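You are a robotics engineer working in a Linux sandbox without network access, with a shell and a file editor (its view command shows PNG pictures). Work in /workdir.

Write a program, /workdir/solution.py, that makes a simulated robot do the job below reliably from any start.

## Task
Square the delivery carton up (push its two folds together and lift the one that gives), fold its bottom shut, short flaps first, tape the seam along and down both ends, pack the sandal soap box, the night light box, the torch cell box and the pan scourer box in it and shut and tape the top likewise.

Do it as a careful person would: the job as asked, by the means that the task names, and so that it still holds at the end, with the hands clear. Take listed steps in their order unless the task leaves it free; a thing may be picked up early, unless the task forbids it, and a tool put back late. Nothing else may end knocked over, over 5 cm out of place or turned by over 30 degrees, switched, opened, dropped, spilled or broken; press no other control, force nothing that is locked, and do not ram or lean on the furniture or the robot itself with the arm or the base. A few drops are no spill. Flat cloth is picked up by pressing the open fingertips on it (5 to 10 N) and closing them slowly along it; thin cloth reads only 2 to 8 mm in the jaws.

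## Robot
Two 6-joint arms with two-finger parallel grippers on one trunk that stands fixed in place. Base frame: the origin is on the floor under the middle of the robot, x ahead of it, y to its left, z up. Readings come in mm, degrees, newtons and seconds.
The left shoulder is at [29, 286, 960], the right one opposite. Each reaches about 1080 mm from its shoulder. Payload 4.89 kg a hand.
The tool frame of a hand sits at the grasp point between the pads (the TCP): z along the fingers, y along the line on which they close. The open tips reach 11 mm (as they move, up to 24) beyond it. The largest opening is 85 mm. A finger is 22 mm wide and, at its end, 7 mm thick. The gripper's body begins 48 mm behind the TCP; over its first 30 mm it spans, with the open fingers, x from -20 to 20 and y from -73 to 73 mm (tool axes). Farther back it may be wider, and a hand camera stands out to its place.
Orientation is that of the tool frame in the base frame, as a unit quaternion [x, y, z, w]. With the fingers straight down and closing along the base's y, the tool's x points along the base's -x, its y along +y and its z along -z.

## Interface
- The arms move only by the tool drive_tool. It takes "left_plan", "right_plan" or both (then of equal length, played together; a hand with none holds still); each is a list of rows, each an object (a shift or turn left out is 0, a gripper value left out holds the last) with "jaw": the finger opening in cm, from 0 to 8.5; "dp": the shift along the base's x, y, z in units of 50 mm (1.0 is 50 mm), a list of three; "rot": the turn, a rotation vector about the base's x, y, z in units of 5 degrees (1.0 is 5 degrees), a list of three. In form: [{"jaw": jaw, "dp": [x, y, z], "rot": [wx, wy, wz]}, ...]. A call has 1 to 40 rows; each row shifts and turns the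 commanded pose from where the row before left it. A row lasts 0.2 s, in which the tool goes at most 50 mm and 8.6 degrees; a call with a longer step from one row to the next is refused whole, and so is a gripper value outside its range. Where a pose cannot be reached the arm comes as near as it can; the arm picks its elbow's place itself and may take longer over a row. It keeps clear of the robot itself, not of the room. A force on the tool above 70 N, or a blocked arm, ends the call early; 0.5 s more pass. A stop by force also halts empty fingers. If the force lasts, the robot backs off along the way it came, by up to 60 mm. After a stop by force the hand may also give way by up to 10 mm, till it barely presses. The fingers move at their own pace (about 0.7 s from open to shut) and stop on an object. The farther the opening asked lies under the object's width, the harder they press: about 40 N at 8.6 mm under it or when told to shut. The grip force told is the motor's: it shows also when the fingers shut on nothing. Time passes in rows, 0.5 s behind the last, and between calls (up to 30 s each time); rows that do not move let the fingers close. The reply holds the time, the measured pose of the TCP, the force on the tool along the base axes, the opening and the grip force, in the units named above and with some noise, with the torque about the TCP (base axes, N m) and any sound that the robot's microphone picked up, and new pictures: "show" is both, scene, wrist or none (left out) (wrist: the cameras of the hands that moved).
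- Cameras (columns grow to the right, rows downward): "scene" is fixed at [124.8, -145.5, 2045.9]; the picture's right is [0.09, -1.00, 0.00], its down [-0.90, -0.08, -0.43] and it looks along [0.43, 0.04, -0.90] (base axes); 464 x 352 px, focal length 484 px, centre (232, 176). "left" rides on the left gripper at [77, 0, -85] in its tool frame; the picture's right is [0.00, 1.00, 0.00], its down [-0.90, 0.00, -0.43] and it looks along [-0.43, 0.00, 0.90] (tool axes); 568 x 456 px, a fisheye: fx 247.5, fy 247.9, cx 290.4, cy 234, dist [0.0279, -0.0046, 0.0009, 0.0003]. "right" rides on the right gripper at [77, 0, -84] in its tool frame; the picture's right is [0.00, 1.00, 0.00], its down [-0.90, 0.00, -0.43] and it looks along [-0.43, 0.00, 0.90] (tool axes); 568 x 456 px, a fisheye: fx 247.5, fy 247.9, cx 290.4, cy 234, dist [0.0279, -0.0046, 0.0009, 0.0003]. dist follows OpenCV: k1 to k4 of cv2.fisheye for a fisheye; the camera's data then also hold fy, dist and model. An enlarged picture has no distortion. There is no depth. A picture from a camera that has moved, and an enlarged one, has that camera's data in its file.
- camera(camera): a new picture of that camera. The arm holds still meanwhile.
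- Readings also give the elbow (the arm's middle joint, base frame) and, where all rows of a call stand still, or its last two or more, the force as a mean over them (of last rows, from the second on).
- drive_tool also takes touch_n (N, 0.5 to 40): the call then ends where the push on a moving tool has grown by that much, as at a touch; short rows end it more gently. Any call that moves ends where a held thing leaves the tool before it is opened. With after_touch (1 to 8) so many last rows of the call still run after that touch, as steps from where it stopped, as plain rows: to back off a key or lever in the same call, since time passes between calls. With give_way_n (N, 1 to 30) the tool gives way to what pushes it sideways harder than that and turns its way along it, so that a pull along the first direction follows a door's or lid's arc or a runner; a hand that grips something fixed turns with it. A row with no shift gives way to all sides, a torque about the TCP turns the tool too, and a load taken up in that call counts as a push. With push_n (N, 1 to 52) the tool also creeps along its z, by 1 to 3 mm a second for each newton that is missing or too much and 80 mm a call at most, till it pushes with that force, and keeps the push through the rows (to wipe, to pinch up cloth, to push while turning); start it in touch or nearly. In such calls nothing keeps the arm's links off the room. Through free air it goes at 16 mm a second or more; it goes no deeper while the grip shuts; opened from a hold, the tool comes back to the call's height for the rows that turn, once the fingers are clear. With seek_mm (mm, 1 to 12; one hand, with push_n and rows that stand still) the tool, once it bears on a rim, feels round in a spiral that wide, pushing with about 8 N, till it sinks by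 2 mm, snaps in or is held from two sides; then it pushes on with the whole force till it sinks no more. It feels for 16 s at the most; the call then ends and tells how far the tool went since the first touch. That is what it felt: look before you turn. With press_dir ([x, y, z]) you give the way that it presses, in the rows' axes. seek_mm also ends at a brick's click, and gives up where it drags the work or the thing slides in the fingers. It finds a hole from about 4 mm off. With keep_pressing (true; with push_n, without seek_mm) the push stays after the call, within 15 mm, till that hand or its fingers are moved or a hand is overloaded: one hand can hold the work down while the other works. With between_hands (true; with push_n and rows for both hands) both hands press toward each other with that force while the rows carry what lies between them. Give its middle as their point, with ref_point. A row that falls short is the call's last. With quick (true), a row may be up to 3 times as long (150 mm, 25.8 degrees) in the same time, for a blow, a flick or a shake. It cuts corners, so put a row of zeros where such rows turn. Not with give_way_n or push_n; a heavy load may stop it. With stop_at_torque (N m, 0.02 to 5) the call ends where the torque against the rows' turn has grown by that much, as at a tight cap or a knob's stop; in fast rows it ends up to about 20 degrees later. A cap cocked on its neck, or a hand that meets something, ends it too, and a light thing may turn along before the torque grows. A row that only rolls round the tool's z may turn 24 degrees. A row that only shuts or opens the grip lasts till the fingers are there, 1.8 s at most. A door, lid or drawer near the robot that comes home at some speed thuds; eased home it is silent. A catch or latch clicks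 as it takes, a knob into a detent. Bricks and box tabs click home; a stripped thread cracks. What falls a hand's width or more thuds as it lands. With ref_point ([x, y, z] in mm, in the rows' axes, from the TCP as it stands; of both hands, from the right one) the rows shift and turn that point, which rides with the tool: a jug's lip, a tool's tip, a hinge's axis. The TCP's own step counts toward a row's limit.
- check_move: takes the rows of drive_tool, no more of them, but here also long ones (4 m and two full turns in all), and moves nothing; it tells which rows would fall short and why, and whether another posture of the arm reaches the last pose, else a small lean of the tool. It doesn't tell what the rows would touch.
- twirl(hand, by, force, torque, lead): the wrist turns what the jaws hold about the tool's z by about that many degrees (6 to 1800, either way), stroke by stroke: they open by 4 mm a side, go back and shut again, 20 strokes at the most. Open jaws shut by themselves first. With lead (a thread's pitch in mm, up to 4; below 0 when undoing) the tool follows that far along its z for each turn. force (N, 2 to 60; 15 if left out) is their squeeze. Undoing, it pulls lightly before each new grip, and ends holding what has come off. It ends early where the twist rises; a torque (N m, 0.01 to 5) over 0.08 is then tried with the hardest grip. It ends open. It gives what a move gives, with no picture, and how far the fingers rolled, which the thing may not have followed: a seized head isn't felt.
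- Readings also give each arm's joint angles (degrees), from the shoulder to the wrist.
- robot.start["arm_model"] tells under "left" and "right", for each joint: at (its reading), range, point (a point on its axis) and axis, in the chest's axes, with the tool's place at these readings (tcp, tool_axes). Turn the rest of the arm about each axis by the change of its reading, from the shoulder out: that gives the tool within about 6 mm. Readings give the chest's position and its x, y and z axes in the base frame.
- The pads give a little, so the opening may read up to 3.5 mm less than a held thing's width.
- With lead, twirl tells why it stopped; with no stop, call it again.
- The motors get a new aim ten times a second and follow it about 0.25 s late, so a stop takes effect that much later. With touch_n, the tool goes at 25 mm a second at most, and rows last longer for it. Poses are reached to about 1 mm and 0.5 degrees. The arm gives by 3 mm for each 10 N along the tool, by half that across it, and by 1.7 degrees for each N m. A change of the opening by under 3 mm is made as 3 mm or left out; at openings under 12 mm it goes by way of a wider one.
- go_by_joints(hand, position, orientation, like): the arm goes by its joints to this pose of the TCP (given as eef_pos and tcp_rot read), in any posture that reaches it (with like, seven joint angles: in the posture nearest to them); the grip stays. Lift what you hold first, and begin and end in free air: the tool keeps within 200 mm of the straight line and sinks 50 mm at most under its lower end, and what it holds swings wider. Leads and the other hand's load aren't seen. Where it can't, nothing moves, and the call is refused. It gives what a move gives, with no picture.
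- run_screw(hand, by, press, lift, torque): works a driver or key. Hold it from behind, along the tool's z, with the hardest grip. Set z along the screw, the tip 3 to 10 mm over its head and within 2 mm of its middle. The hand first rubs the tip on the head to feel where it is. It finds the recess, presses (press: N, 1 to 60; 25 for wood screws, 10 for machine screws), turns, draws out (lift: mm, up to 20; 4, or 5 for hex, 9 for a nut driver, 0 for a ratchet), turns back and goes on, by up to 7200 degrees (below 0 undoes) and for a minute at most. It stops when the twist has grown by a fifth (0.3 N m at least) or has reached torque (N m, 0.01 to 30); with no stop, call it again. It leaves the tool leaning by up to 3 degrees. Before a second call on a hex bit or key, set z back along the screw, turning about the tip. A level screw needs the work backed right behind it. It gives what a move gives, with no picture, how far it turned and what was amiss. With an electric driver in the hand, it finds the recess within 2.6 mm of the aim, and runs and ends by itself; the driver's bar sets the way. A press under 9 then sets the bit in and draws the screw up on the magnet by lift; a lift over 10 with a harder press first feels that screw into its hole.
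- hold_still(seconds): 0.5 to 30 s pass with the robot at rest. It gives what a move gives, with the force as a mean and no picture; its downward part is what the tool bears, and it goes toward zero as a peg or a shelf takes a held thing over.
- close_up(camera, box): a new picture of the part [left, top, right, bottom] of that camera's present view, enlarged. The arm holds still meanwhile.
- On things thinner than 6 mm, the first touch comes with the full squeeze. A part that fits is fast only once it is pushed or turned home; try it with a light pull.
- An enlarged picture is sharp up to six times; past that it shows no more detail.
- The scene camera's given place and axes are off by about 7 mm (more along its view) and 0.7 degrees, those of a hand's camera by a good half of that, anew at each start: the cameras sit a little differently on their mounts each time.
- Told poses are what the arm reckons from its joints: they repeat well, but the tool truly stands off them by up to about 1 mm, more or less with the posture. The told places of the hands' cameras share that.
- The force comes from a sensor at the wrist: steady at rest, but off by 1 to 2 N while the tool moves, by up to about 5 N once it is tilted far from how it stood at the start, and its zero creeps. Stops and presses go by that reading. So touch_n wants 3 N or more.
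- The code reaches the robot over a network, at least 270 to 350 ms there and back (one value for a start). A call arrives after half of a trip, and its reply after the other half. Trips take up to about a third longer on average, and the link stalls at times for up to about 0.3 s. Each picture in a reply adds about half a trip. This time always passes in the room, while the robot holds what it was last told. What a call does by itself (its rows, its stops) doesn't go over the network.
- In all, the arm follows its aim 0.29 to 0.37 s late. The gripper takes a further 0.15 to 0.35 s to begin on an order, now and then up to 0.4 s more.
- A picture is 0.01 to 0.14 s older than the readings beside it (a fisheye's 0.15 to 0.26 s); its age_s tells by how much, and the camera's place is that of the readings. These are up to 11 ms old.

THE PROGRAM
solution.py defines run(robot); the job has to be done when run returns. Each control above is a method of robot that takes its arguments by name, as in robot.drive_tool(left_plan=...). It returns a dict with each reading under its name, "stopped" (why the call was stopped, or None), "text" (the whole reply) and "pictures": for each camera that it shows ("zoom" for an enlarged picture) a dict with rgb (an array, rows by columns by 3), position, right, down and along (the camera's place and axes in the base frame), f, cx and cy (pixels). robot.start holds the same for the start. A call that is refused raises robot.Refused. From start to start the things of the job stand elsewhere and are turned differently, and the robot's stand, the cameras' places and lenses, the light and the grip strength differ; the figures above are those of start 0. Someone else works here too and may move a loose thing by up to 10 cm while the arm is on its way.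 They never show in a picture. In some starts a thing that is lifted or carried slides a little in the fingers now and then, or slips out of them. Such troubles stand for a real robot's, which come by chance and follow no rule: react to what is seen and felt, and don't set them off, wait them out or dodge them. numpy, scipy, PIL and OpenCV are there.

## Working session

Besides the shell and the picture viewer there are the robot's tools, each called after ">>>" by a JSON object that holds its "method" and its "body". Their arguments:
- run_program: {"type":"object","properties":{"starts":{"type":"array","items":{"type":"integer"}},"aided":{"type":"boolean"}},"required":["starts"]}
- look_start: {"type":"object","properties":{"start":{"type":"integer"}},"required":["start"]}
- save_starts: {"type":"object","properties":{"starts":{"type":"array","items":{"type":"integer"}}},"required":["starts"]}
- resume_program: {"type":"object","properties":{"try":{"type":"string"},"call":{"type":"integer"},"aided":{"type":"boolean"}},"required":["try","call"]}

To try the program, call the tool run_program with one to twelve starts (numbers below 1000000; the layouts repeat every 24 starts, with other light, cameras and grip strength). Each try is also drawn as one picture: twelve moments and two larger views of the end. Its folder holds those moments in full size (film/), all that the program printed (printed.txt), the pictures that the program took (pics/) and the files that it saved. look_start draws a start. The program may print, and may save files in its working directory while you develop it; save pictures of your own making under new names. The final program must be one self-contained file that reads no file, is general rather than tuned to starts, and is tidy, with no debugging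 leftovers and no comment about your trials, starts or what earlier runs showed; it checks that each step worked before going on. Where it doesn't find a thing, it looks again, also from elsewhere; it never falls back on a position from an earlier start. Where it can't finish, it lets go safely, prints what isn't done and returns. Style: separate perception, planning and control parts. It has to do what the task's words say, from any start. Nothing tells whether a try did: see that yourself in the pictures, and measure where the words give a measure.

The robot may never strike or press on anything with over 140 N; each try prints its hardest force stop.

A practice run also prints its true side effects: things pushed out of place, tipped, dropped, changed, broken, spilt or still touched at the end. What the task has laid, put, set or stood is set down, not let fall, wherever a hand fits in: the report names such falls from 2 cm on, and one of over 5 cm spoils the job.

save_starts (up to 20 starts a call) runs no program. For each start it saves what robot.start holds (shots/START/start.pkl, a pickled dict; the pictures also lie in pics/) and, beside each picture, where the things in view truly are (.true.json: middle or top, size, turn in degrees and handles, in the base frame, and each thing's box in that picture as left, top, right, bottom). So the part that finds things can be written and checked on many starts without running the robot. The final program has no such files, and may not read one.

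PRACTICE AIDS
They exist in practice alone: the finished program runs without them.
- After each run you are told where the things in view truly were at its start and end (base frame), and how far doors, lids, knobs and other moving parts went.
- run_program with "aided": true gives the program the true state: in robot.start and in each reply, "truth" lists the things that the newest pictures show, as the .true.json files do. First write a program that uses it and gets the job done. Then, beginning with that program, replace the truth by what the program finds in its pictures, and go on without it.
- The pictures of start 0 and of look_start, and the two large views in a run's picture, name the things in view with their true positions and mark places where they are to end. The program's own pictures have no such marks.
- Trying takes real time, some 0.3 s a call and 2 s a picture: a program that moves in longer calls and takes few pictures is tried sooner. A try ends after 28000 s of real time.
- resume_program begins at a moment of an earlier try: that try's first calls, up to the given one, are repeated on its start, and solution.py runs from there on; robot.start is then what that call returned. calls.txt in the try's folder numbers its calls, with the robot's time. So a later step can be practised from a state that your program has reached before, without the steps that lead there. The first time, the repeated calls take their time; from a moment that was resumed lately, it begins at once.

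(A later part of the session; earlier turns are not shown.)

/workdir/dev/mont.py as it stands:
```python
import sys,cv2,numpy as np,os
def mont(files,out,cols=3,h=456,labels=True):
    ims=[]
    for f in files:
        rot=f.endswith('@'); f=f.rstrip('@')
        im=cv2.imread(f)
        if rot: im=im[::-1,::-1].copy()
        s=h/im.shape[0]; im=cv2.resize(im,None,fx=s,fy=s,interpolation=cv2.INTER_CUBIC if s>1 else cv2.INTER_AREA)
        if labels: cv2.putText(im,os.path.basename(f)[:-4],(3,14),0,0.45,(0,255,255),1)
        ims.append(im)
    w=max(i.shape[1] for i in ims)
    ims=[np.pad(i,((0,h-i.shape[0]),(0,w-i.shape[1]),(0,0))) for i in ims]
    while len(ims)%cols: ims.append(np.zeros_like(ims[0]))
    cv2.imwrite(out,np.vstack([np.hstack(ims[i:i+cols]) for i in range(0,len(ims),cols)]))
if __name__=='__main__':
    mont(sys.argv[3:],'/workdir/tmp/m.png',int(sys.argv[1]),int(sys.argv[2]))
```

>>> {"method": "run_program", "body": {"starts": [120,121,122,123,124,125,126,127,128,129,130,133]}}

```text
start 120: the program ran to its end; ended at 1369 s after 402 calls; force stops 0; side effects: none; picture: runs/067_start120/film.png
truly, at the start (base frame, mm): delivery carton middle [710.0, -222.0, 742.0], turned -40.0 degrees; sandal soap box middle [697.0, 136.0, 760.0], turned 84.0 degrees; delivery carton inside top [681.0, -256.0, 818.0], turned -40.0 degrees; night light box middle [619.0, 140.0, 762.0], turned 79.0 degrees; torch cell box middle [543.0, 160.0, 758.0], turned 83.0 degrees; pan scourer box middle [465.0, 165.0, 763.0], turned 78.0 degrees; picking tray middle [581.0, 150.0, 747.0], turned 81.0 degrees; delivery carton left bottom flap middle [628.0, -264.0, 748.0], turned to 0.0 degrees (shut 90.0, open 0.0); delivery carton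 front bottom flap middle [653.0, -289.0, 742.0], turned to 0.0 degrees (shut 90.0, open 0.0); delivery carton left wall middle [683.0, -199.0, 748.0], turned to 2.0 degrees (shut 90.0, open 0.0); delivery carton back bottom flap middle [767.0, -386.0, 751.0], turned to 0.0 degrees (shut 90.0, open 0.0); delivery carton back wall middle [824.0, -319.0, 751.0], turned to 178.0 degrees (shut 90.0, open 0.0); delivery carton left top flap middle [738.0, -134.0, 748.0], turned to 0.0 degrees (shut 90.0, open 0.0); delivery carton front top flap middle [768.0, -154.0, 742.0], turned to 0.0 degrees (shut 90.0, open 0.0); delivery carton back top flap middle [882.0, -251.0, 751.0], turned to 0.0 degrees (shut 90.0, open 0.0)
truly, at the end (base frame, mm): delivery carton middle [720.0, -168.0, 792.0], turned -40.0 degrees
truly, parts that move: delivery carton left bottom flap turns from 90 (shut) to 0 (open) degrees: 0 at the start, 0 to 152.6 on the way, 89.7 at the end; delivery carton front bottom flap turns from 90 (shut) to 0 (open) degrees: 0 at the start, 0 to 90.4 on the way, 90 at the end; delivery carton left wall turns from 90 (shut) to 0 (open) degrees: 2 at the start, 2 to 135 on the way, 89.7 at the end; delivery carton back bottom flap turns from 90 (shut) to 0 (open) degrees: 0 at the start, 0 to 90.5 on the way, 90 at the end; delivery carton back wall turns from 90 (shut) to 0 (open) degrees: 178 at the start, 45 to 178 on the way, 90.3 at the end; delivery carton left top flap turns from 90 (shut) to 0 (open) degrees: 0 at the start, 0 to 150.8 on the way, 91.4 at the end; delivery carton front top flap turns from 90 (shut) to 0 (open) degrees: 0 at the start, -37.6 to 90.4 on the way, 90.4 at the end; delivery carton back top flap turns from 90 (shut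) to 0 (open) degrees: 0 at the start, -42.8 to 90.3 on the way, 90.3 at the end
Could not tape the bottom: what the right hand held has slipped out
The carton is packed and taped.

start 121: the program ran to its end; ended at 1132 s after 349 calls; force stops 0; side effects: none; picture: runs/067_start121/film.png
truly, at the start (base frame, mm): delivery carton middle [514.0, -161.0, 742.0], turned -90.0 degrees; sandal soap box middle [696.0, 161.0, 760.0], turned 111.0 degrees; delivery carton inside top [469.0, -161.0, 818.0], turned -90.0 degrees; night light box middle [624.0, 129.0, 762.0], turned 106.0 degrees; torch cell box middle [547.0, 112.0, 758.0], turned 110.0 degrees; pan scourer box middle [476.0, 80.0, 763.0], turned 105.0 degrees; delivery carton back top flap middle [602.0, -311.0, 751.0], turned to 0.0 degrees (shut 90.0, open 0.0); delivery carton back wall middle [514.0, -311.0, 751.0], turned to 178.0 degrees (shut 90.0, open 0.0); picking tray middle [586.0, 121.0, 747.0], turned 108.0 degrees; delivery carton front top flap middle [603.0, -161.0, 742.0], turned to 0.0 degrees (shut 90.0, open 0.0); carton leaflet middle [856.0, -277.0, 873.0], turned -94.0 degrees; delivery carton left top flap middle [599.0, -126.0, 748.0], turned to 0.0 degrees (shut 90.0, open 0.0); delivery carton back bottom flap middle [425.0, -311.0, 751.0], turned to 0.0 degrees (shut 90.0, open 0.0); delivery carton left wall middle [514.0, -126.0, 748.0], turned to 2.0 degrees (shut 90.0, open 0.0); delivery carton front bottom flap middle [425.0, -161.0, 742.0], turned to 0.0 degrees (shut 90.0, open 0.0); delivery carton left bottom flap middle [429.0, -126.0, 748.0], turned to 0.0 degrees (shut 90.0, open 0.0)
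truly, at the end (base frame, mm): delivery carton middle [622.0, -150.0, 792.0], turned -51.0 degrees; red tape gun middle [485.0, -606.0, 769.0], turned 26.0 degrees
truly, parts that move: delivery carton back top flap turns from 90 (shut) to 0 (open) degrees: 0 at the start, -38.8 to 90.3 on the way, 90.2 at the end; delivery carton back wall turns from 90 (shut) to 0 (open) degrees: 178 at the start, 45 to 178 on the way, 89.6 at the end; delivery carton front top flap turns from 90 (shut) to 0 (open) degrees: 0 at the start, -43.5 to 90.3 on the way, 90.3 at the end; delivery carton left top flap turns from 90 (shut) to 0 (open) degrees: 0 at the start, 0 to 140.1 on the way, 90 at the end; delivery carton back bottom flap turns from 90 (shut) to 0 (open) degrees: 0 at the start, 0 to 90.6 on the way, 90 at the end; delivery carton left wall turns from 90 (shut) to 0 (open) degrees: 2 at the start, 2 to 135 on the way, 90.4 at the end; delivery carton front bottom flap turns from 90 (shut) to 0 (open) degrees: 0 at the start, 0 to 90.6 on the way, 90 at the end; delivery carton left bottom flap turns from 90 (shut) to 0 (open) degrees: 0 at the start, 0 to 146.2 on the way, 89.7 at the end
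Could not tape the bottom: what the right hand held has slipped out
The carton is packed and taped.

start 122: the program ran to its end; ended at 1291 s after 388 calls; force stops 0; side effects: none; picture: runs/067_start122/film.png
truly, at the start (base frame, mm): delivery carton middle [484.0, 43.0, 742.0], turned -80.0 degrees; sandal soap box middle [308.0, 364.0, 760.0], turned -92.0 degrees; delivery carton inside top [440.0, 35.0, 818.0], turned -80.0 degrees; night light box middle [386.0, 365.0, 762.0], turned -97.0 degrees; torch cell box middle [463.0, 350.0, 758.0], turned -93.0 degrees; pan scourer box middle [541.0, 351.0, 763.0], turned -98.0 degrees; delivery carton front top flap middle [571.0, 58.0, 742.0], turned to 0.0 degrees (shut 90.0, open 0.0); delivery carton left top flap middle [562.0, 92.0, 748.0], turned to 0.0 degrees (shut 90.0, open 0.0); delivery carton back top flap middle [597.0, -90.0, 751.0], turned to 0.0 degrees (shut 90.0, open 0.0); delivery carton left wall middle [478.0, 77.0, 748.0], turned to 2.0 degrees (shut 90.0, open 0.0); delivery carton back wall middle [509.0, -105.0, 751.0], turned to 178.0 degrees (shut 90.0, open 0.0); delivery carton left bottom flap middle [394.0, 63.0, 748.0], turned to 0.0 degrees (shut 90.0, open 0.0); delivery carton front bottom flap middle [396.0, 27.0, 742.0], turned to 0.0 degrees (shut 90.0, open 0.0); delivery carton back bottom flap middle [422.0, -120.0, 751.0], turned to 0.0 degrees (shut 90.0, open 0.0); carton leaflet middle [826.0, 93.0, 873.0], turned -69.0 degrees; picking tray middle [425.0, 358.0, 747.0], turned -95.0 degrees
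truly, at the end (base frame, mm): delivery carton middle [564.0, -6.0, 792.0], turned -29.0 degrees; picking tray middle [424.0, 358.0, 747.0], turned -95.0 degrees
truly, parts that move: delivery carton front top flap turns from 90 (shut) to 0 (open) degrees: 0 at the start, -46 to 90.4 on the way, 90.4 at the end; delivery carton left top flap turns from 90 (shut) to 0 (open) degrees: 0 at the start, 0 to 152.3 on the way, 92.2 at the end; delivery carton back top flap turns from 90 (shut) to 0 (open) degrees: 0 at the start, -37 to 90.4 on the way, 90.3 at the end; delivery carton left wall turns from 90 (shut) to 0 (open) degrees: 2 at the start, 2 to 135 on the way, 91.1 at the end; delivery carton back wall turns from 90 (shut) to 0 (open) degrees: 178 at the start, 45 to 178 on the way, 88.9 at the end; delivery carton left bottom flap turns from 90 (shut) to 0 (open) degrees: 0 at the start, 0 to 163.9 on the way, 89.7 at the end; delivery carton front bottom flap turns from 90 (shut) to 0 (open) degrees: 0 at the start, 0 to 90.5 on the way, 90 at the end; delivery carton back bottom flap turns from 90 (shut) to 0 (open) degrees: 0 at the start, 0 to 90.6 on the way, 90 at the end
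Could not tape the top: the tape may not stick all along
Could not tape the top: what the right hand held has slipped out
The carton is packed and taped.

start 123: the program ran to its end; ended at 1407 s after 447 calls; force stops 0; side effects: none; picture: runs/067_start123/film.png
truly, at the start (base frame, mm): delivery carton middle [401.0, -95.0, 742.0], turned -107.0 degrees; sandal soap box middle [380.0, 127.0, 760.0], turned -5.0 degrees; delivery carton inside top [358.0, -82.0, 818.0], turned -107.0 degrees; night light box middle [383.0, 205.0, 762.0], turned -10.0 degrees; torch cell box middle [403.0, 281.0, 758.0], turned -6.0 degrees; pan scourer box middle [406.0, 360.0, 763.0], turned -11.0 degrees; carton leaflet middle [737.0, -134.0, 873.0], turned -105.0 degrees; delivery carton left top flap middle [492.0, -86.0, 748.0], turned to 0.0 degrees (shut 90.0, open 0.0); delivery carton front top flap middle [486.0, -121.0, 742.0], turned to 0.0 degrees (shut 90.0, open 0.0); delivery carton left wall middle [411.0, -61.0, 748.0], turned to 2.0 degrees (shut 90.0, open 0.0); delivery carton back top flap middle [442.0, -264.0, 751.0], turned to 0.0 degrees (shut 90.0, open 0.0); delivery carton back wall middle [357.0, -238.0, 751.0], turned to 178.0 degrees (shut 90.0, open 0.0); delivery carton left bottom flap middle [330.0, -36.0, 748.0], turned to 0.0 degrees (shut 90.0, open 0.0); delivery carton front bottom flap middle [316.0, -69.0, 742.0], turned to 0.0 degrees (shut 90.0, open 0.0); picking tray middle [393.0, 243.0, 747.0], turned -8.0 degrees; delivery carton back bottom flap middle [272.0, -212.0, 751.0], turned to 0.0 degrees (shut 90.0, open 0.0)
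truly, at the end (base frame, mm): delivery carton middle [488.0, -172.0, 792.0], turned -40.0 degrees; red tape gun middle [438.0, -486.0, 769.0], turned 5.0 degrees; delivery carton right top flap middle [496.0, -279.0, 839.0], turned to 90.1 degrees (shut 90.0, open 0.0); picking tray middle [393.0, 243.0, 747.0], turned -8.0 degrees
truly, parts that move: delivery carton left top flap turns from 90 (shut) to 0 (open) degrees: 0 at the start, 0 to 140.9 on the way, 90 at the end; delivery carton front top flap turns from 90 (shut) to 0 (open) degrees: 0 at the start, -38.8 to 90.3 on the way, 90.3 at the end; delivery carton left wall turns from 90 (shut) to 0 (open) degrees: 2 at the start, 2 to 135 on the way, 89.8 at the end; delivery carton back top flap turns from 90 (shut) to 0 (open) degrees: 0 at the start, -41.9 to 90.3 on the way, 90.2 at the end; delivery carton back wall turns from 90 (shut) to 0 (open) degrees: 178 at the start, 45 to 178 on the way, 90.2 at the end; delivery carton left bottom flap turns from 90 (shut) to 0 (open) degrees: 0 at the start, 0 to 143.7 on the way, 89.7 at the end; delivery carton front bottom flap turns from 90 (shut) to 0 (open) degrees: 0 at the start, 0 to 90.5 on the way, 90 at the end; delivery carton back bottom flap turns from 90 (shut) to 0 (open) degrees: 0 at the start, 0 to 90.7 on the way, 90 at the end
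Could not tape the top: what the right hand held has slipped out
Could not tape the top: what the right hand held has slipped out
The carton is packed and taped.

start 124: the program ran to its end; ended at 1016 s after 310 calls; force stops 0; side effects: none; picture: runs/067_start124/film.png
truly, at the start (base frame, mm): delivery carton middle [718.0, -149.0, 742.0], turned -57.0 degrees; sandal soap box middle [787.0, 117.0, 760.0], turned 89.0 degrees; delivery carton inside top [681.0, -174.0, 818.0], turned -57.0 degrees; night light box middle [708.0, 114.0, 762.0], turned 84.0 degrees; torch cell box middle [631.0, 127.0, 758.0], turned 88.0 degrees; pan scourer box middle [553.0, 124.0, 763.0], turned 83.0 degrees; delivery carton left bottom flap middle [628.0, -166.0, 748.0], turned to 0.0 degrees (shut 90.0, open 0.0); delivery carton front bottom flap middle [644.0, -198.0, 742.0], turned to 0.0 degrees (shut 90.0, open 0.0); delivery carton back bottom flap middle [726.0, -323.0, 751.0], turned to 0.0 degrees (shut 90.0, open 0.0); delivery carton left wall middle [699.0, -120.0, 748.0], turned to 2.0 degrees (shut 90.0, open 0.0); picking tray middle [670.0, 120.0, 747.0], turned 86.0 degrees; delivery carton back wall middle [800.0, -275.0, 751.0], turned to 178.0 degrees (shut 90.0, open 0.0); delivery carton left top flap middle [770.0, -74.0, 748.0], turned to 0.0 degrees (shut 90.0, open 0.0); delivery carton front top flap middle [793.0, -101.0, 742.0], turned to 0.0 degrees (shut 90.0, open 0.0); delivery carton back top flap middle [875.0, -226.0, 751.0], turned to 0.0 degrees (shut 90.0, open 0.0)
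truly, at the end (base frame, mm): delivery carton middle [727.0, -80.0, 792.0], turned -40.0 degrees
truly, parts that move: delivery carton left bottom flap turns from 90 (shut) to 0 (open) degrees: 0 at the start, 0 to 153 on the way, 89.7 at the end; delivery carton front bottom flap turns from 90 (shut) to 0 (open) degrees: 0 at the start, 0 to 90.4 on the way, 90 at the end; delivery carton back bottom flap turns from 90 (shut) to 0 (open) degrees: 0 at the start, 0 to 90.5 on the way, 90 at the end; delivery carton left wall turns from 90 (shut) to 0 (open) degrees: 2 at the start, 2 to 135 on the way, 90.5 at the end; delivery carton back wall turns from 90 (shut) to 0 (open) degrees: 178 at the start, 45 to 178 on the way, 89.5 at the end; delivery carton left top flap turns from 90 (shut) to 0 (open) degrees: 0 at the start, 0 to 140.1 on the way, 90 at the end; delivery carton front top flap turns from 90 (shut) to 0 (open) degrees: 0 at the start, -43.3 to 90.3 on the way, 90.3 at the end; delivery carton back top flap turns from 90 (shut) to 0 (open) degrees: 0 at the start, -39.8 to 90.3 on the way, 90.3 at the end
The carton is packed and taped.

start 125: the program ran to its end; ended at 1041 s after 324 calls; force stops 0; side effects: none; picture: runs/067_start125/film.png
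truly, at the start (base frame, mm): delivery carton middle [696.0, -109.0, 742.0], turned -82.0 degrees; sandal soap box middle [626.0, 153.0, 760.0], turned -103.0 degrees; delivery carton inside top [652.0, -115.0, 818.0], turned -82.0 degrees; night light box middle [703.0, 139.0, 762.0], turned -108.0 degrees; torch cell box middle [775.0, 109.0, 758.0], turned -104.0 degrees; pan scourer box middle [853.0, 95.0, 763.0], turned -109.0 degrees; delivery carton back bottom flap middle [629.0, -270.0, 751.0], turned to 0.0 degrees (shut 90.0, open 0.0); delivery carton back wall middle [717.0, -258.0, 751.0], turned to 178.0 degrees (shut 90.0, open 0.0); picking tray middle [739.0, 124.0, 747.0], turned -106.0 degrees; delivery carton front bottom flap middle [608.0, -121.0, 742.0], turned to 0.0 degrees (shut 90.0, open 0.0); delivery carton left bottom flap middle [607.0, -86.0, 748.0], turned to 0.0 degrees (shut 90.0, open 0.0); red tape gun middle [656.0, -486.0, 769.0], turned 16.0 degrees; delivery carton left wall middle [692.0, -74.0, 748.0], turned to 2.0 degrees (shut 90.0, open 0.0); delivery carton back top flap middle [805.0, -245.0, 751.0], turned to 0.0 degrees (shut 90.0, open 0.0); delivery carton front top flap middle [784.0, -97.0, 742.0], turned to 0.0 degrees (shut 90.0, open 0.0); delivery carton left top flap middle [776.0, -63.0, 748.0], turned to 0.0 degrees (shut 90.0, open 0.0)
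truly, at the end (base frame, mm): delivery carton middle [682.0, -119.0, 792.0], turned -40.0 degrees
truly, parts that move: delivery carton back bottom flap turns from 90 (shut) to 0 (open) degrees: 0 at the start, 0 to 90.4 on the way, 90 at the end; delivery carton back wall turns from 90 (shut) to 0 (open) degrees: 178 at the start, 45 to 178 on the way, 89.5 at the end; delivery carton front bottom flap turns from 90 (shut) to 0 (open) degrees: 0 at the start, 0 to 90.4 on the way, 90 at the end; delivery carton left bottom flap turns from 90 (shut) to 0 (open) degrees: 0 at the start, 0 to 151.1 on the way, 89.7 at the end; delivery carton left wall turns from 90 (shut) to 0 (open) degrees: 2 at the start, 2 to 135 on the way, 90.5 at the end; delivery carton back top flap turns from 90 (shut) to 0 (open) degrees: 0 at the start, -43.8 to 90.3 on the way, 90.2 at the end; delivery carton front top flap turns from 90 (shut) to 0 (open) degrees: 0 at the start, -38.1 to 90.3 on the way, 90.3 at the end; delivery carton left top flap turns from 90 (shut) to 0 (open) degrees: 0 at the start, 0 to 139.9 on the way, 90 at the end
The carton is packed and taped.

start 126: the program ran to its end; ended at 989 s after 309 calls; force stops 0; side effects: none; picture: runs/067_start126/film.png
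truly, at the start (base frame, mm): delivery carton middle [544.0, -167.0, 742.0], turned -79.0 degrees; sandal soap box middle [436.0, 57.0, 760.0], turned -56.0 degrees; delivery carton inside top [500.0, -175.0, 818.0], turned -79.0 degrees; night light box middle [499.0, 104.0, 762.0], turned -61.0 degrees; torch cell box middle [570.0, 137.0, 758.0], turned -57.0 degrees; pan scourer box middle [633.0, 184.0, 763.0], turned -62.0 degrees; delivery carton back wall middle [572.0, -314.0, 751.0], turned to 178.0 degrees (shut 90.0, open 0.0); delivery carton back top flap middle [659.0, -298.0, 751.0], turned to 0.0 degrees (shut 90.0, open 0.0); delivery carton back bottom flap middle [485.0, -331.0, 751.0], turned to 0.0 degrees (shut 90.0, open 0.0); picking tray middle [534.0, 121.0, 747.0], turned -59.0 degrees; red tape gun middle [636.0, -568.0, 769.0], turned 16.0 degrees; delivery carton front top flap middle [631.0, -150.0, 742.0], turned to 0.0 degrees (shut 90.0, open 0.0); delivery carton front bottom flap middle [457.0, -184.0, 742.0], turned to 0.0 degrees (shut 90.0, open 0.0); delivery carton left wall middle [537.0, -132.0, 748.0], turned to 2.0 degrees (shut 90.0, open 0.0); delivery carton left top flap middle [621.0, -117.0, 748.0], turned to 0.0 degrees (shut 90.0, open 0.0); delivery carton left bottom flap middle [454.0, -148.0, 748.0], turned to 0.0 degrees (shut 90.0, open 0.0)
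truly, at the end (base frame, mm): delivery carton middle [563.0, -161.0, 792.0], turned -40.0 degrees
truly, parts that move: delivery carton back wall turns from 90 (shut) to 0 (open) degrees: 178 at the start, 45 to 178 on the way, 89.5 at the end; delivery carton back top flap turns from 90 (shut) to 0 (open) degrees: 0 at the start, -38.4 to 90.3 on the way, 90.2 at the end; delivery carton back bottom flap turns from 90 (shut) to 0 (open) degrees: 0 at the start, 0 to 90.8 on the way, 90 at the end; delivery carton front top flap turns from 90 (shut) to 0 (open) degrees: 0 at the start, -43.8 to 90.3 on the way, 90.3 at the end; delivery carton front bottom flap turns from 90 (shut) to 0 (open) degrees: 0 at the start, 0 to 90.6 on the way, 90 at the end; delivery carton left wall turns from 90 (shut) to 0 (open) degrees: 2 at the start, 2 to 135 on the way, 90.5 at the end; delivery carton left top flap turns from 90 (shut) to 0 (open) degrees: 0 at the start, 0 to 140.3 on the way, 90 at the end; delivery carton left bottom flap turns from 90 (shut) to 0 (open) degrees: 0 at the start, 0 to 162.1 on the way, 89.7 at the end
The carton is packed and taped.

start 127: the program ran to its end; ended at 1086 s after 329 calls; force stops 0; side effects: none; picture: runs/067_start127/film.png
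truly, at the start (base frame, mm): delivery carton middle [471.0, -167.0, 742.0], turned -70.0 degrees; sandal soap box middle [622.0, 108.0, 760.0], turned 77.0 degrees; delivery carton inside top [429.0, -183.0, 818.0], turned -70.0 degrees; night light box middle [545.0, 122.0, 762.0], turned 72.0 degrees; torch cell box middle [472.0, 151.0, 758.0], turned 76.0 degrees; pan scourer box middle [395.0, 165.0, 763.0], turned 71.0 degrees; picking tray middle [509.0, 137.0, 747.0], turned 74.0 degrees; delivery carton back wall middle [523.0, -308.0, 751.0], turned to 178.0 degrees (shut 90.0, open 0.0); delivery carton back top flap middle [606.0, -277.0, 751.0], turned to 0.0 degrees (shut 90.0, open 0.0); red tape gun middle [486.0, -561.0, 769.0], turned 24.0 degrees; delivery carton back bottom flap middle [440.0, -339.0, 751.0], turned to 0.0 degrees (shut 90.0, open 0.0); carton leaflet middle [824.0, -210.0, 873.0], turned -98.0 degrees; delivery carton front top flap middle [554.0, -136.0, 742.0], turned to 0.0 degrees (shut 90.0, open 0.0); delivery carton front bottom flap middle [388.0, -198.0, 742.0], turned to 0.0 degrees (shut 90.0, open 0.0); delivery carton left wall middle [458.0, -134.0, 748.0], turned to 2.0 degrees (shut 90.0, open 0.0); delivery carton left top flap middle [538.0, -105.0, 748.0], turned to 0.0 degrees (shut 90.0, open 0.0)
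truly, at the end (base frame, mm): delivery carton middle [529.0, -157.0, 792.0], turned -39.0 degrees; red tape gun middle [491.0, -559.0, 769.0], turned 25.0 degrees
truly, parts that move: delivery carton back wall turns from 90 (shut) to 0 (open) degrees: 178 at the start, 45 to 178 on the way, 89.4 at the end; delivery carton back top flap turns from 90 (shut) to 0 (open) degrees: 0 at the start, -40.7 to 90.4 on the way, 90.4 at the end; delivery carton back bottom flap turns from 90 (shut) to 0 (open) degrees: 0 at the start, 0 to 90.7 on the way, 90 at the end; delivery carton front top flap turns from 90 (shut) to 0 (open) degrees: 0 at the start, -41.5 to 90.5 on the way, 90.4 at the end; delivery carton front bottom flap turns from 90 (shut) to 0 (open) degrees: 0 at the start, 0 to 90.5 on the way, 90 at the end; delivery carton left wall turns from 90 (shut) to 0 (open) degrees: 2 at the start, 2 to 135 on the way, 90.6 at the end; delivery carton left top flap turns from 90 (shut) to 0 (open) degrees: 0 at the start, 0 to 152.2 on the way, 92.3 at the end; delivery carton left bottom flap turns from 90 (shut) to 0 (open) degrees: 0 at the start, 0 to 158.5 on the way, 89.7 at the end
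Could not pack the night light box: what the left hand held has slipped out
The carton is packed and taped.

start 128: the program ran to its end; ended at 296 s after 139 calls; force stops 0; side effects: none; picture: runs/067_start128/film.png
truly, at the start (base frame, mm): delivery carton middle [613.0, -119.0, 742.0], turned -73.0 degrees; sandal soap box middle [665.0, 165.0, 760.0], turned 107.0 degrees; delivery carton inside top [570.0, -132.0, 818.0], turned -73.0 degrees; night light box middle [591.0, 139.0, 762.0], turned 102.0 degrees; torch cell box middle [513.0, 128.0, 758.0], turned 106.0 degrees; pan scourer box middle [440.0, 101.0, 763.0], turned 101.0 degrees; delivery carton back wall middle [658.0, -262.0, 751.0], turned to 178.0 degrees (shut 90.0, open 0.0); delivery carton back top flap middle [743.0, -235.0, 751.0], turned to 0.0 degrees (shut 90.0, open 0.0); picking tray middle [552.0, 133.0, 747.0], turned 104.0 degrees; delivery carton back bottom flap middle [573.0, -289.0, 751.0], turned to 0.0 degrees (shut 90.0, open 0.0); red tape gun middle [753.0, -519.0, 769.0], turned 8.0 degrees; delivery carton front top flap middle [698.0, -92.0, 742.0], turned to 0.0 degrees (shut 90.0, open 0.0); delivery carton left wall middle [602.0, -86.0, 748.0], turned to 2.0 degrees (shut 90.0, open 0.0); delivery carton left top flap middle [684.0, -60.0, 748.0], turned to 0.0 degrees (shut 90.0, open 0.0); delivery carton front bottom flap middle [528.0, -146.0, 742.0], turned to 0.0 degrees (shut 90.0, open 0.0); delivery carton left bottom flap middle [521.0, -111.0, 748.0], turned to 0.0 degrees (shut 90.0, open 0.0)
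truly, at the end (base frame, mm): sandal soap box middle [665.0, 165.0, 760.0], turned 107.0 degrees; delivery carton inside top [570.0, -132.0, 818.0], turned -73.0 degrees; night light box middle [591.0, 139.0, 762.0], turned 102.0 degrees; torch cell box middle [513.0, 128.0, 758.0], turned 106.0 degrees; pan scourer box middle [440.0, 101.0, 763.0], turned 101.0 degrees; delivery carton back bottom flap middle [573.0, -289.0, 751.0], turned to 0.0 degrees (shut 90.0, open 0.0); delivery carton front bottom flap middle [528.0, -146.0, 742.0], turned to 0.0 degrees (shut 90.0, open 0.0); delivery carton left bottom flap middle [521.0, -111.0, 748.0], turned to 0.0 degrees (shut 90.0, open 0.0); delivery carton back wall middle [658.0, -262.0, 751.0], turned to 178.0 degrees (shut 90.0, open 0.0)
truly, parts that move: delivery carton back wall turns from 90 (shut) to 0 (open) degrees: 178 at the start, 178 to 178 on the way, 178 at the end; delivery carton back top flap turns from 90 (shut) to 0 (open) degrees: 0 at the start, 0 to 0 on the way, 0 at the end; delivery carton back bottom flap turns from 90 (shut) to 0 (open) degrees: 0 at the start, 0 to 0 on the way, 0 at the end; delivery carton front top flap turns from 90 (shut) to 0 (open) degrees: 0 at the start, 0 to 0 on the way, 0 at the end; delivery carton left wall turns from 90 (shut) to 0 (open) degrees: 2 at the start, 2 to 2 on the way, 2 at the end; delivery carton left top flap turns from 90 (shut) to 0 (open) degrees: 0 at the start, 0 to 0 on the way, 0 at the end; delivery carton front bottom flap turns from 90 (shut) to 0 (open) degrees: 0 at the start, 0 to 0 on the way, 0 at the end; delivery carton left bottom flap turns from 90 (shut) to 0 (open) degrees: 0 at the start, 0 to 0 on the way, 0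 at the end
Could not find the things: not to be seen: carton
Could not find the things: not to be seen: carton
Could not find the things: not to be seen: carton
Could not find the things: not to be seen: carton
CRASH 7, in pose
    return planar(thing.place, self.height)
  File "solution.py", line 82, in planar
    return pose_of(place[..., :3] * [1, 1, 0] + height * Z, heading(place[..., 2]), Z)
                   ~~~~~^^^^^^^^^
IndexError: too many indices for array: array is 0-dimensional, but 1 were indexed

start 129: the program ran to its end; ended at 1051 s after 318 calls; force stops 0; side effects: none; picture: runs/067_start129/film.png
truly, at the start (base frame, mm): delivery carton middle [764.0, -180.0, 742.0], turned -53.0 degrees; sandal soap box middle [497.0, 77.0, 760.0], turned -72.0 degrees; delivery carton inside top [729.0, -207.0, 818.0], turned -53.0 degrees; night light box middle [571.0, 105.0, 762.0], turned -77.0 degrees; torch cell box middle [648.0, 118.0, 758.0], turned -73.0 degrees; pan scourer box middle [721.0, 146.0, 763.0], turned -78.0 degrees; picking tray middle [609.0, 111.0, 747.0], turned -75.0 degrees; delivery carton left bottom flap middle [675.0, -203.0, 748.0], turned to 0.0 degrees (shut 90.0, open 0.0); delivery carton front bottom flap middle [693.0, -234.0, 742.0], turned to 0.0 degrees (shut 90.0, open 0.0); delivery carton left wall middle [743.0, -152.0, 748.0], turned to 2.0 degrees (shut 90.0, open 0.0); delivery carton back bottom flap middle [783.0, -354.0, 751.0], turned to 0.0 degrees (shut 90.0, open 0.0); delivery carton back wall middle [854.0, -300.0, 751.0], turned to 178.0 degrees (shut 90.0, open 0.0); delivery carton left top flap middle [811.0, -101.0, 748.0], turned to 0.0 degrees (shut 90.0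, open 0.0); delivery carton front top flap middle [835.0, -127.0, 742.0], turned to 0.0 degrees (shut 90.0, open 0.0)
truly, at the end (base frame, mm): delivery carton middle [746.0, -108.0, 792.0], turned -39.0 degrees
truly, parts that move: delivery carton left bottom flap turns from 90 (shut) to 0 (open) degrees: 0 at the start, 0 to 151 on the way, 89.7 at the end; delivery carton front bottom flap turns from 90 (shut) to 0 (open) degrees: 0 at the start, 0 to 90.4 on the way, 90 at the end; delivery carton left wall turns from 90 (shut) to 0 (open) degrees: 2 at the start, 2 to 135 on the way, 90.7 at the end; delivery carton back bottom flap turns from 90 (shut) to 0 (open) degrees: 0 at the start, 0 to 90.4 on the way, 90 at the end; delivery carton back wall turns from 90 (shut) to 0 (open) degrees: 178 at the start, 45 to 178 on the way, 89.3 at the end; delivery carton left top flap turns from 90 (shut) to 0 (open) degrees: 0 at the start, 0 to 141.1 on the way, 90 at the end; delivery carton front top flap turns from 90 (shut) to 0 (open) degrees: 0 at the start, -37.8 to 90.3 on the way, 90.3 at the end; delivery carton back top flap turns from 90 (shut) to 0 (open) degrees: 0 at the start, -44 to 90.3 on the way, 90.3 at the end
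The carton is packed and taped.

start 130: the program ran to its end; ended at 1180 s after 358 calls; force stops 0; side effects: none; picture: runs/067_start130/film.png
truly, at the start (base frame, mm): delivery carton middle [386.0, -193.0, 742.0], turned -105.0 degrees; sandal soap box middle [502.0, 272.0, 760.0], turned 160.0 degrees; delivery carton inside top [343.0, -182.0, 818.0], turned -105.0 degrees; night light box middle [479.0, 197.0, 762.0], turned 155.0 degrees; torch cell box middle [441.0, 129.0, 758.0], turned 159.0 degrees; pan scourer box middle [417.0, 54.0, 763.0], turned 154.0 degrees; delivery carton back top flap middle [434.0, -360.0, 751.0], turned to 0.0 degrees (shut 90.0, open 0.0); delivery carton front top flap middle [472.0, -215.0, 742.0], turned to 0.0 degrees (shut 90.0, open 0.0); delivery carton left top flap middle [477.0, -180.0, 748.0], turned to 0.0 degrees (shut 90.0, open 0.0); delivery carton back wall middle [348.0, -338.0, 751.0], turned to 178.0 degrees (shut 90.0, open 0.0); carton leaflet middle [730.0, -215.0, 873.0], turned -85.0 degrees; picking tray middle [460.0, 163.0, 747.0], turned 157.0 degrees; delivery carton left wall middle [395.0, -159.0, 748.0], turned to 2.0 degrees (shut 90.0, open 0.0); red tape gun middle [432.0, -570.0, 769.0], turned -6.0 degrees; delivery carton back bottom flap middle [262.0, -316.0, 751.0], turned to 0.0 degrees (shut 90.0, open 0.0); delivery carton front bottom flap middle [300.0, -171.0, 742.0], turned to 0.0 degrees (shut 90.0, open 0.0)
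truly, at the end (base frame, mm): delivery carton middle [521.0, -149.0, 792.0], turned -39.0 degrees; red tape gun middle [431.0, -569.0, 769.0], turned -6.0 degrees
truly, parts that move: delivery carton back top flap turns from 90 (shut) to 0 (open) degrees: 0 at the start, -42.7 to 90.3 on the way, 90.3 at the end; delivery carton front top flap turns from 90 (shut) to 0 (open) degrees: 0 at the start, -39.2 to 90.5 on the way, 90.4 at the end; delivery carton left top flap turns from 90 (shut) to 0 (open) degrees: 0 at the start, 0 to 152.3 on the way, 92.4 at the end; delivery carton back wall turns from 90 (shut) to 0 (open) degrees: 178 at the start, 45 to 178 on the way, 89.1 at the end; delivery carton left wall turns from 90 (shut) to 0 (open) degrees: 2 at the start, 2 to 135 on the way, 90.9 at the end; delivery carton back bottom flap turns from 90 (shut) to 0 (open) degrees: 0 at the start, 0 to 90.6 on the way, 90 at the end; delivery carton front bottom flap turns from 90 (shut) to 0 (open) degrees: 0 at the start, 0 to 90.5 on the way, 90 at the end; delivery carton left bottom flap turns from 90 (shut) to 0 (open) degrees: 0 at the start, 0 to 152.1 on the way, 89.7 at the end
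The carton is packed and taped.

start 133: the program ran to its end; ended at 1537 s after 478 calls; force stops 0; side effects: none; picture: runs/067_start133/film.png
truly, at the start (base frame, mm): sandal soap box middle [502.0, 198.0, 760.0], turned 172.0 degrees; delivery carton inside top [368.0, -333.0, 818.0], turned 3.0 degrees; night light box middle [495.0, 120.0, 762.0], turned 167.0 degrees; torch cell box middle [472.0, 45.0, 758.0], turned 171.0 degrees; pan scourer box middle [465.0, -33.0, 763.0], turned 166.0 degrees; red tape gun middle [432.0, -587.0, 769.0], turned 17.0 degrees; delivery carton back bottom flap middle [520.0, -370.0, 751.0], turned to 0.0 degrees (shut 90.0, open 0.0); carton leaflet middle [745.0, -293.0, 873.0], turned -91.0 degrees; picking tray middle [484.0, 82.0, 747.0], turned 169.0 degrees; delivery carton back top flap middle [512.0, -193.0, 751.0], turned to 0.0 degrees (shut 90.0, open 0.0); delivery carton back wall middle [516.0, -281.0, 751.0], turned to 178.0 degrees (shut 90.0, open 0.0); delivery carton front bottom flap middle [370.0, -377.0, 742.0], turned to 0.0 degrees (shut 90.0, open 0.0); delivery carton front top flap middle [362.0, -200.0, 742.0], turned to 0.0 degrees (shut 90.0, open 0.0); delivery carton left top flap middle [327.0, -205.0, 748.0], turned to 0.0 degrees (shut 90.0, open 0.0); delivery carton left bottom flap middle [335.0, -375.0, 748.0], turned to 0.0 degrees (shut 90.0, open 0.0); delivery carton left wall middle [331.0, -290.0, 748.0], turned to 2.0 degrees (shut 90.0, open 0.0)
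truly, at the end (base frame, mm): delivery carton middle [533.0, -247.0, 792.0], turned -50.0 degrees; night light box middle [487.0, -314.0, 764.0], turned -140.0 degrees; torch cell box middle [528.0, -362.0, 761.0], turned -139.0 degrees; pan scourer box middle [472.0, -298.0, 800.0], turned -140.0 degrees; delivery carton back top flap middle [440.0, -328.0, 866.0], turned to 52.9 degrees (shut 90.0, open 0.0); delivery carton right top flap middle [521.0, -354.0, 840.0], turned to 88.2 degrees (shut 90.0, open 0.0); delivery carton front top flap middle [509.0, -266.0, 866.0], turned to 52.8 degrees (shut 90.0, open 0.0); delivery carton right wall middle [545.0, -383.0, 792.0], turned to 88.6 degrees (shut 90.0, open 0.0); delivery carton back wall middle [416.0, -347.0, 792.0], turned to 91.4 degrees (shut 90.0, open 0.0)
truly, parts that move: delivery carton back bottom flap turns from 90 (shut) to 0 (open) degrees: 0 at the start, 0 to 90.4 on the way, 90 at the end; delivery carton back top flap turns from 90 (shut) to 0 (open) degrees: 0 at the start, -43.4 to 90.3 on the way, 52.9 at the end; delivery carton back wall turns from 90 (shut) to 0 (open) degrees: 178 at the start, 45 to 178 on the way, 91.4 at the end; delivery carton front bottom flap turns from 90 (shut) to 0 (open) degrees: 0 at the start, 0 to 90.3 on the way, 90 at the end; delivery carton front top flap turns from 90 (shut) to 0 (open) degrees: 0 at the start, -37.7 to 90.3 on the way, 52.8 at the end; delivery carton left top flap turns from 90 (shut) to 0 (open) degrees: 0 at the start, 0 to 140.2 on the way, 88.2 at the end; delivery carton left bottom flap turns from 90 (shut) to 0 (open) degrees: 0 at the start, 0 to 151.1 on the way, 89.7 at the end; delivery carton left wall turns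 from 90 (shut) to 0 (open) degrees: 2 at the start, 2 to 135 on the way, 88.6 at the end
Could not tape the bottom: what the right hand held has slipped out
Could not tape the bottom: what the right hand held has slipped out
Could not pack the night light box: the fingers met something by the night light box
Could not tape the top: there is no place to work on the tape gun
Could not tape the top: there is no place to work on the tape gun
Could not tape the top: there is no place to work on the tape gun
Could not tape the top: there is no place to work on the tape gun
Not done: tape the top; put the tape gun back; clear the hands
```

```bash
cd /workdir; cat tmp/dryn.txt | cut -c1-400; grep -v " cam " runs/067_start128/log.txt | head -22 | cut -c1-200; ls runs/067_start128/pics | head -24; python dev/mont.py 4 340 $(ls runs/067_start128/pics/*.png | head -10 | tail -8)
```

```text
3 1 ok t992 cpu138 carries6 {'room': (-8, 'tape the top')} tape the top:roll=-6
10 1 ok t996 cpu136 carries6 {}
13 1 ok t991 cpu98 carries7 {}
17 1 ok t903 cpu39 carries3 {}
20 1 ok t959 cpu103 carries5 {}
15 1 ok t898 cpu41 carries3 {}
16 1 ok t1085 cpu237 carries9 {}
19 1 ok t969 cpu175 carries6 {}
22 1 ok t940 cpu105 carries5 {}
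12 1 ok t980 cpu116 carries6 {}
11 1 ok t962 cpu124 carries5 {}
21 1 ok t921 cpu41 carries3 {}
3 2 ok t956 cpu70 carries5 {'room': (-5, 'tape the top')} tape the top:roll=-4
10 2 ok t1001 cpu115 carries6 {}
13 2 ok t969 cpu103 carries6 {}
17 2 ok t937 cpu62 carries4 {}
20 2 ok t978 cpu80 carries5 {}
15 2 ok t901 cpu33 carries3 {}
16 2 ok t1020 cpu163 carries6 {}
19 2 ok t962 cpu178 carries6 {}
22 2 ok t952 cpu121 carries5 {}
12 2 ok t948 cpu109 carries5 {}
11 2 ok t947 cpu110 carries5 {}
21 2 ok t927 cpu39 carries3 {}
3 3 ok t987 cpu120 carries6 {}
10 3 ok t961 cpu93 carries5 {}
13 3 ok t998 cpu95 carries7 {}
17 3 ok t931 cpu53 carries4 {}
20 3 ok t904 cpu39 carries3 {}
15 3 ok t900 cpu33 carries3 {}
16 3 ok t1054 cpu171 carries7 {}
19 3 ok t965 cpu171 carries6 {}
22 3 ok t937 cpu105 carries5 {}
12 3 ok t947 cpu108 carries5 {}
11 3 ok t961 cpu107 carries5 {}
21 3 ok t923 cpu42 carries3 {}
== 0 find the things (call 0, t 0)
  1 t3 find_things:1949 r11 L[ 529.7  182.2 1150. ] F[ 0.1  0.  -0.2] w85/0 R[ 559.9 -331.  1150.2] F[-0.3 -0.5  0.1] w85/0 
  2 t5 survey_views:1811 r5 L[ 560.2  120.1 1150.6] F[-0.1  0.  -0.1] w85/0 R[ 560.  -439.9 1150.1] F[-0.1  0.4  0.2] w85/0 
  5 t10 survey_views:1811 r14 L[ 579.9   -0.2 1090.1] F[-0.2  0.1  0.1] w85/0 R[ 579.7 -340.  1090.5] F[ 0.2 -0.7  0.1] w85/0 
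  8 t17 survey_views:1811 r26 L[ 579.7   -0.3 1090.3] F[-0.2  0.1  0.2] w85/0 R[ 580.1 -358.8 1090.2] F[0.1 0.  0.3] w85/0 
    discover carton False None 
  12 t24 survey_views:1811 r12 L[ 559.9   39.9 1210.1] F[-0.1 -0.3 -0.4] w85/0 R[ 560.1 -519.  1210.6] F[ 0.  -0.2 -0.3] w85/0 
  15 t29 survey_views:1811 r14 L[ 579.9  -80.4 1150.9] F[-0.1  0.4  0.6] w85/0 R[ 580.4 -419.1 1150.4] F[ 0.1 -0.9  0. ] w85/0 
  18 t36 survey_views:1811 r26 L[ 579.8  -79.9 1150.3] F[ 0.  -0.2 -0.2] w85/0 R[ 580.2 -438.5 1150.1] F[ 0.   0.  -0.2] w85/0 
    discover carton False None 
  22 t45 survey_views:1811 r12 L[ 470.   210.  1149.9] F[0.1 0.  0.3] w85/0 R[ 471.3 -348.2 1150.3] F[ 0.3 -0.8  0.1] w85/0 
  25 t50 survey_views:1811 r14 L[ 490.5   89.5 1089.8] F[0.1 0.2 0.4] w85/0 R[ 490.3 -248.8 1090.4] F[-0.1 -0.8 -0.1] w85/0 
  28 t57 survey_views:1811 r26 L[ 490.3   90.  1090.8] F[-0.3  0.1  0.3] w85/0 R[ 490.6 -268.  1090.3] F[0.3 0.1 0.1] w85/0 
    discover carton False None 
PRINT Could not find the things: not to be seen: carton
  32 t67 note_fall:1787 r0 L[ 490.3   90.  1090.8] F[-0.1  0.1  0.3] w85/0 R[ 490.6 -268.  1090.3] F[0.1 0.1 0.2] w85/0 
  33 t69 back_off:1918 r4 L[ 490.1   89.8 1110.4] F[ 0.1 -0.5 -0.7] w85/0 R[ 490.4 -267.8 1110.4] F[ 0.2 -0.2 -0.5] w85/0 
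  34 t72 back_off:1918 r5 L[ 489.9   90.2 1150.5] F[-0.4 -0.1 -0.1] w85/0 R[ 490.3 -267.9 1150.1] F[ 0.1 -0.5 -0.6] w85/0 
== 0 find the things (call 34, t 72)
  35 t73 find_things:1949 r2 L[ 490.1   90.  1149.3] F[ 0.   0.  -0.2] w85/0 R[ 490.3 -267.9 1150.1] F[ 0.1 -0.6 -0.5] w85/0 
  36 t77 survey_views:1811 r12 L[ 559.6  119.5 1150. ] F[-0.6 -0.1  0.5] w85/0 R[ 559.9 -439.2 1150.1] F[ 0.3 -0.3  0.4] w85/0 
  39 t81 survey_views:1811 r14 L[ 579.5   -0.9 1089.8] F[-0.3  0.6  0.2] w85/0 R[ 579.8 -339.2 1089.9] F[ 0.1 -0.9  0.3] w85/0 
000_left.json
000_left.png
000_right.json
000_right.png
000_scene.json
000_scene.png
003_left.json
003_left.png
005_right.json
005_right.png
007_left.json
007_left.png
008_right.json
008_right.png
012_left.json
012_left.png
013_right.json
013_right.png
014_scene.json
014_scene.png
017_left.json
017_left.png
018_right.json
018_right.png
```

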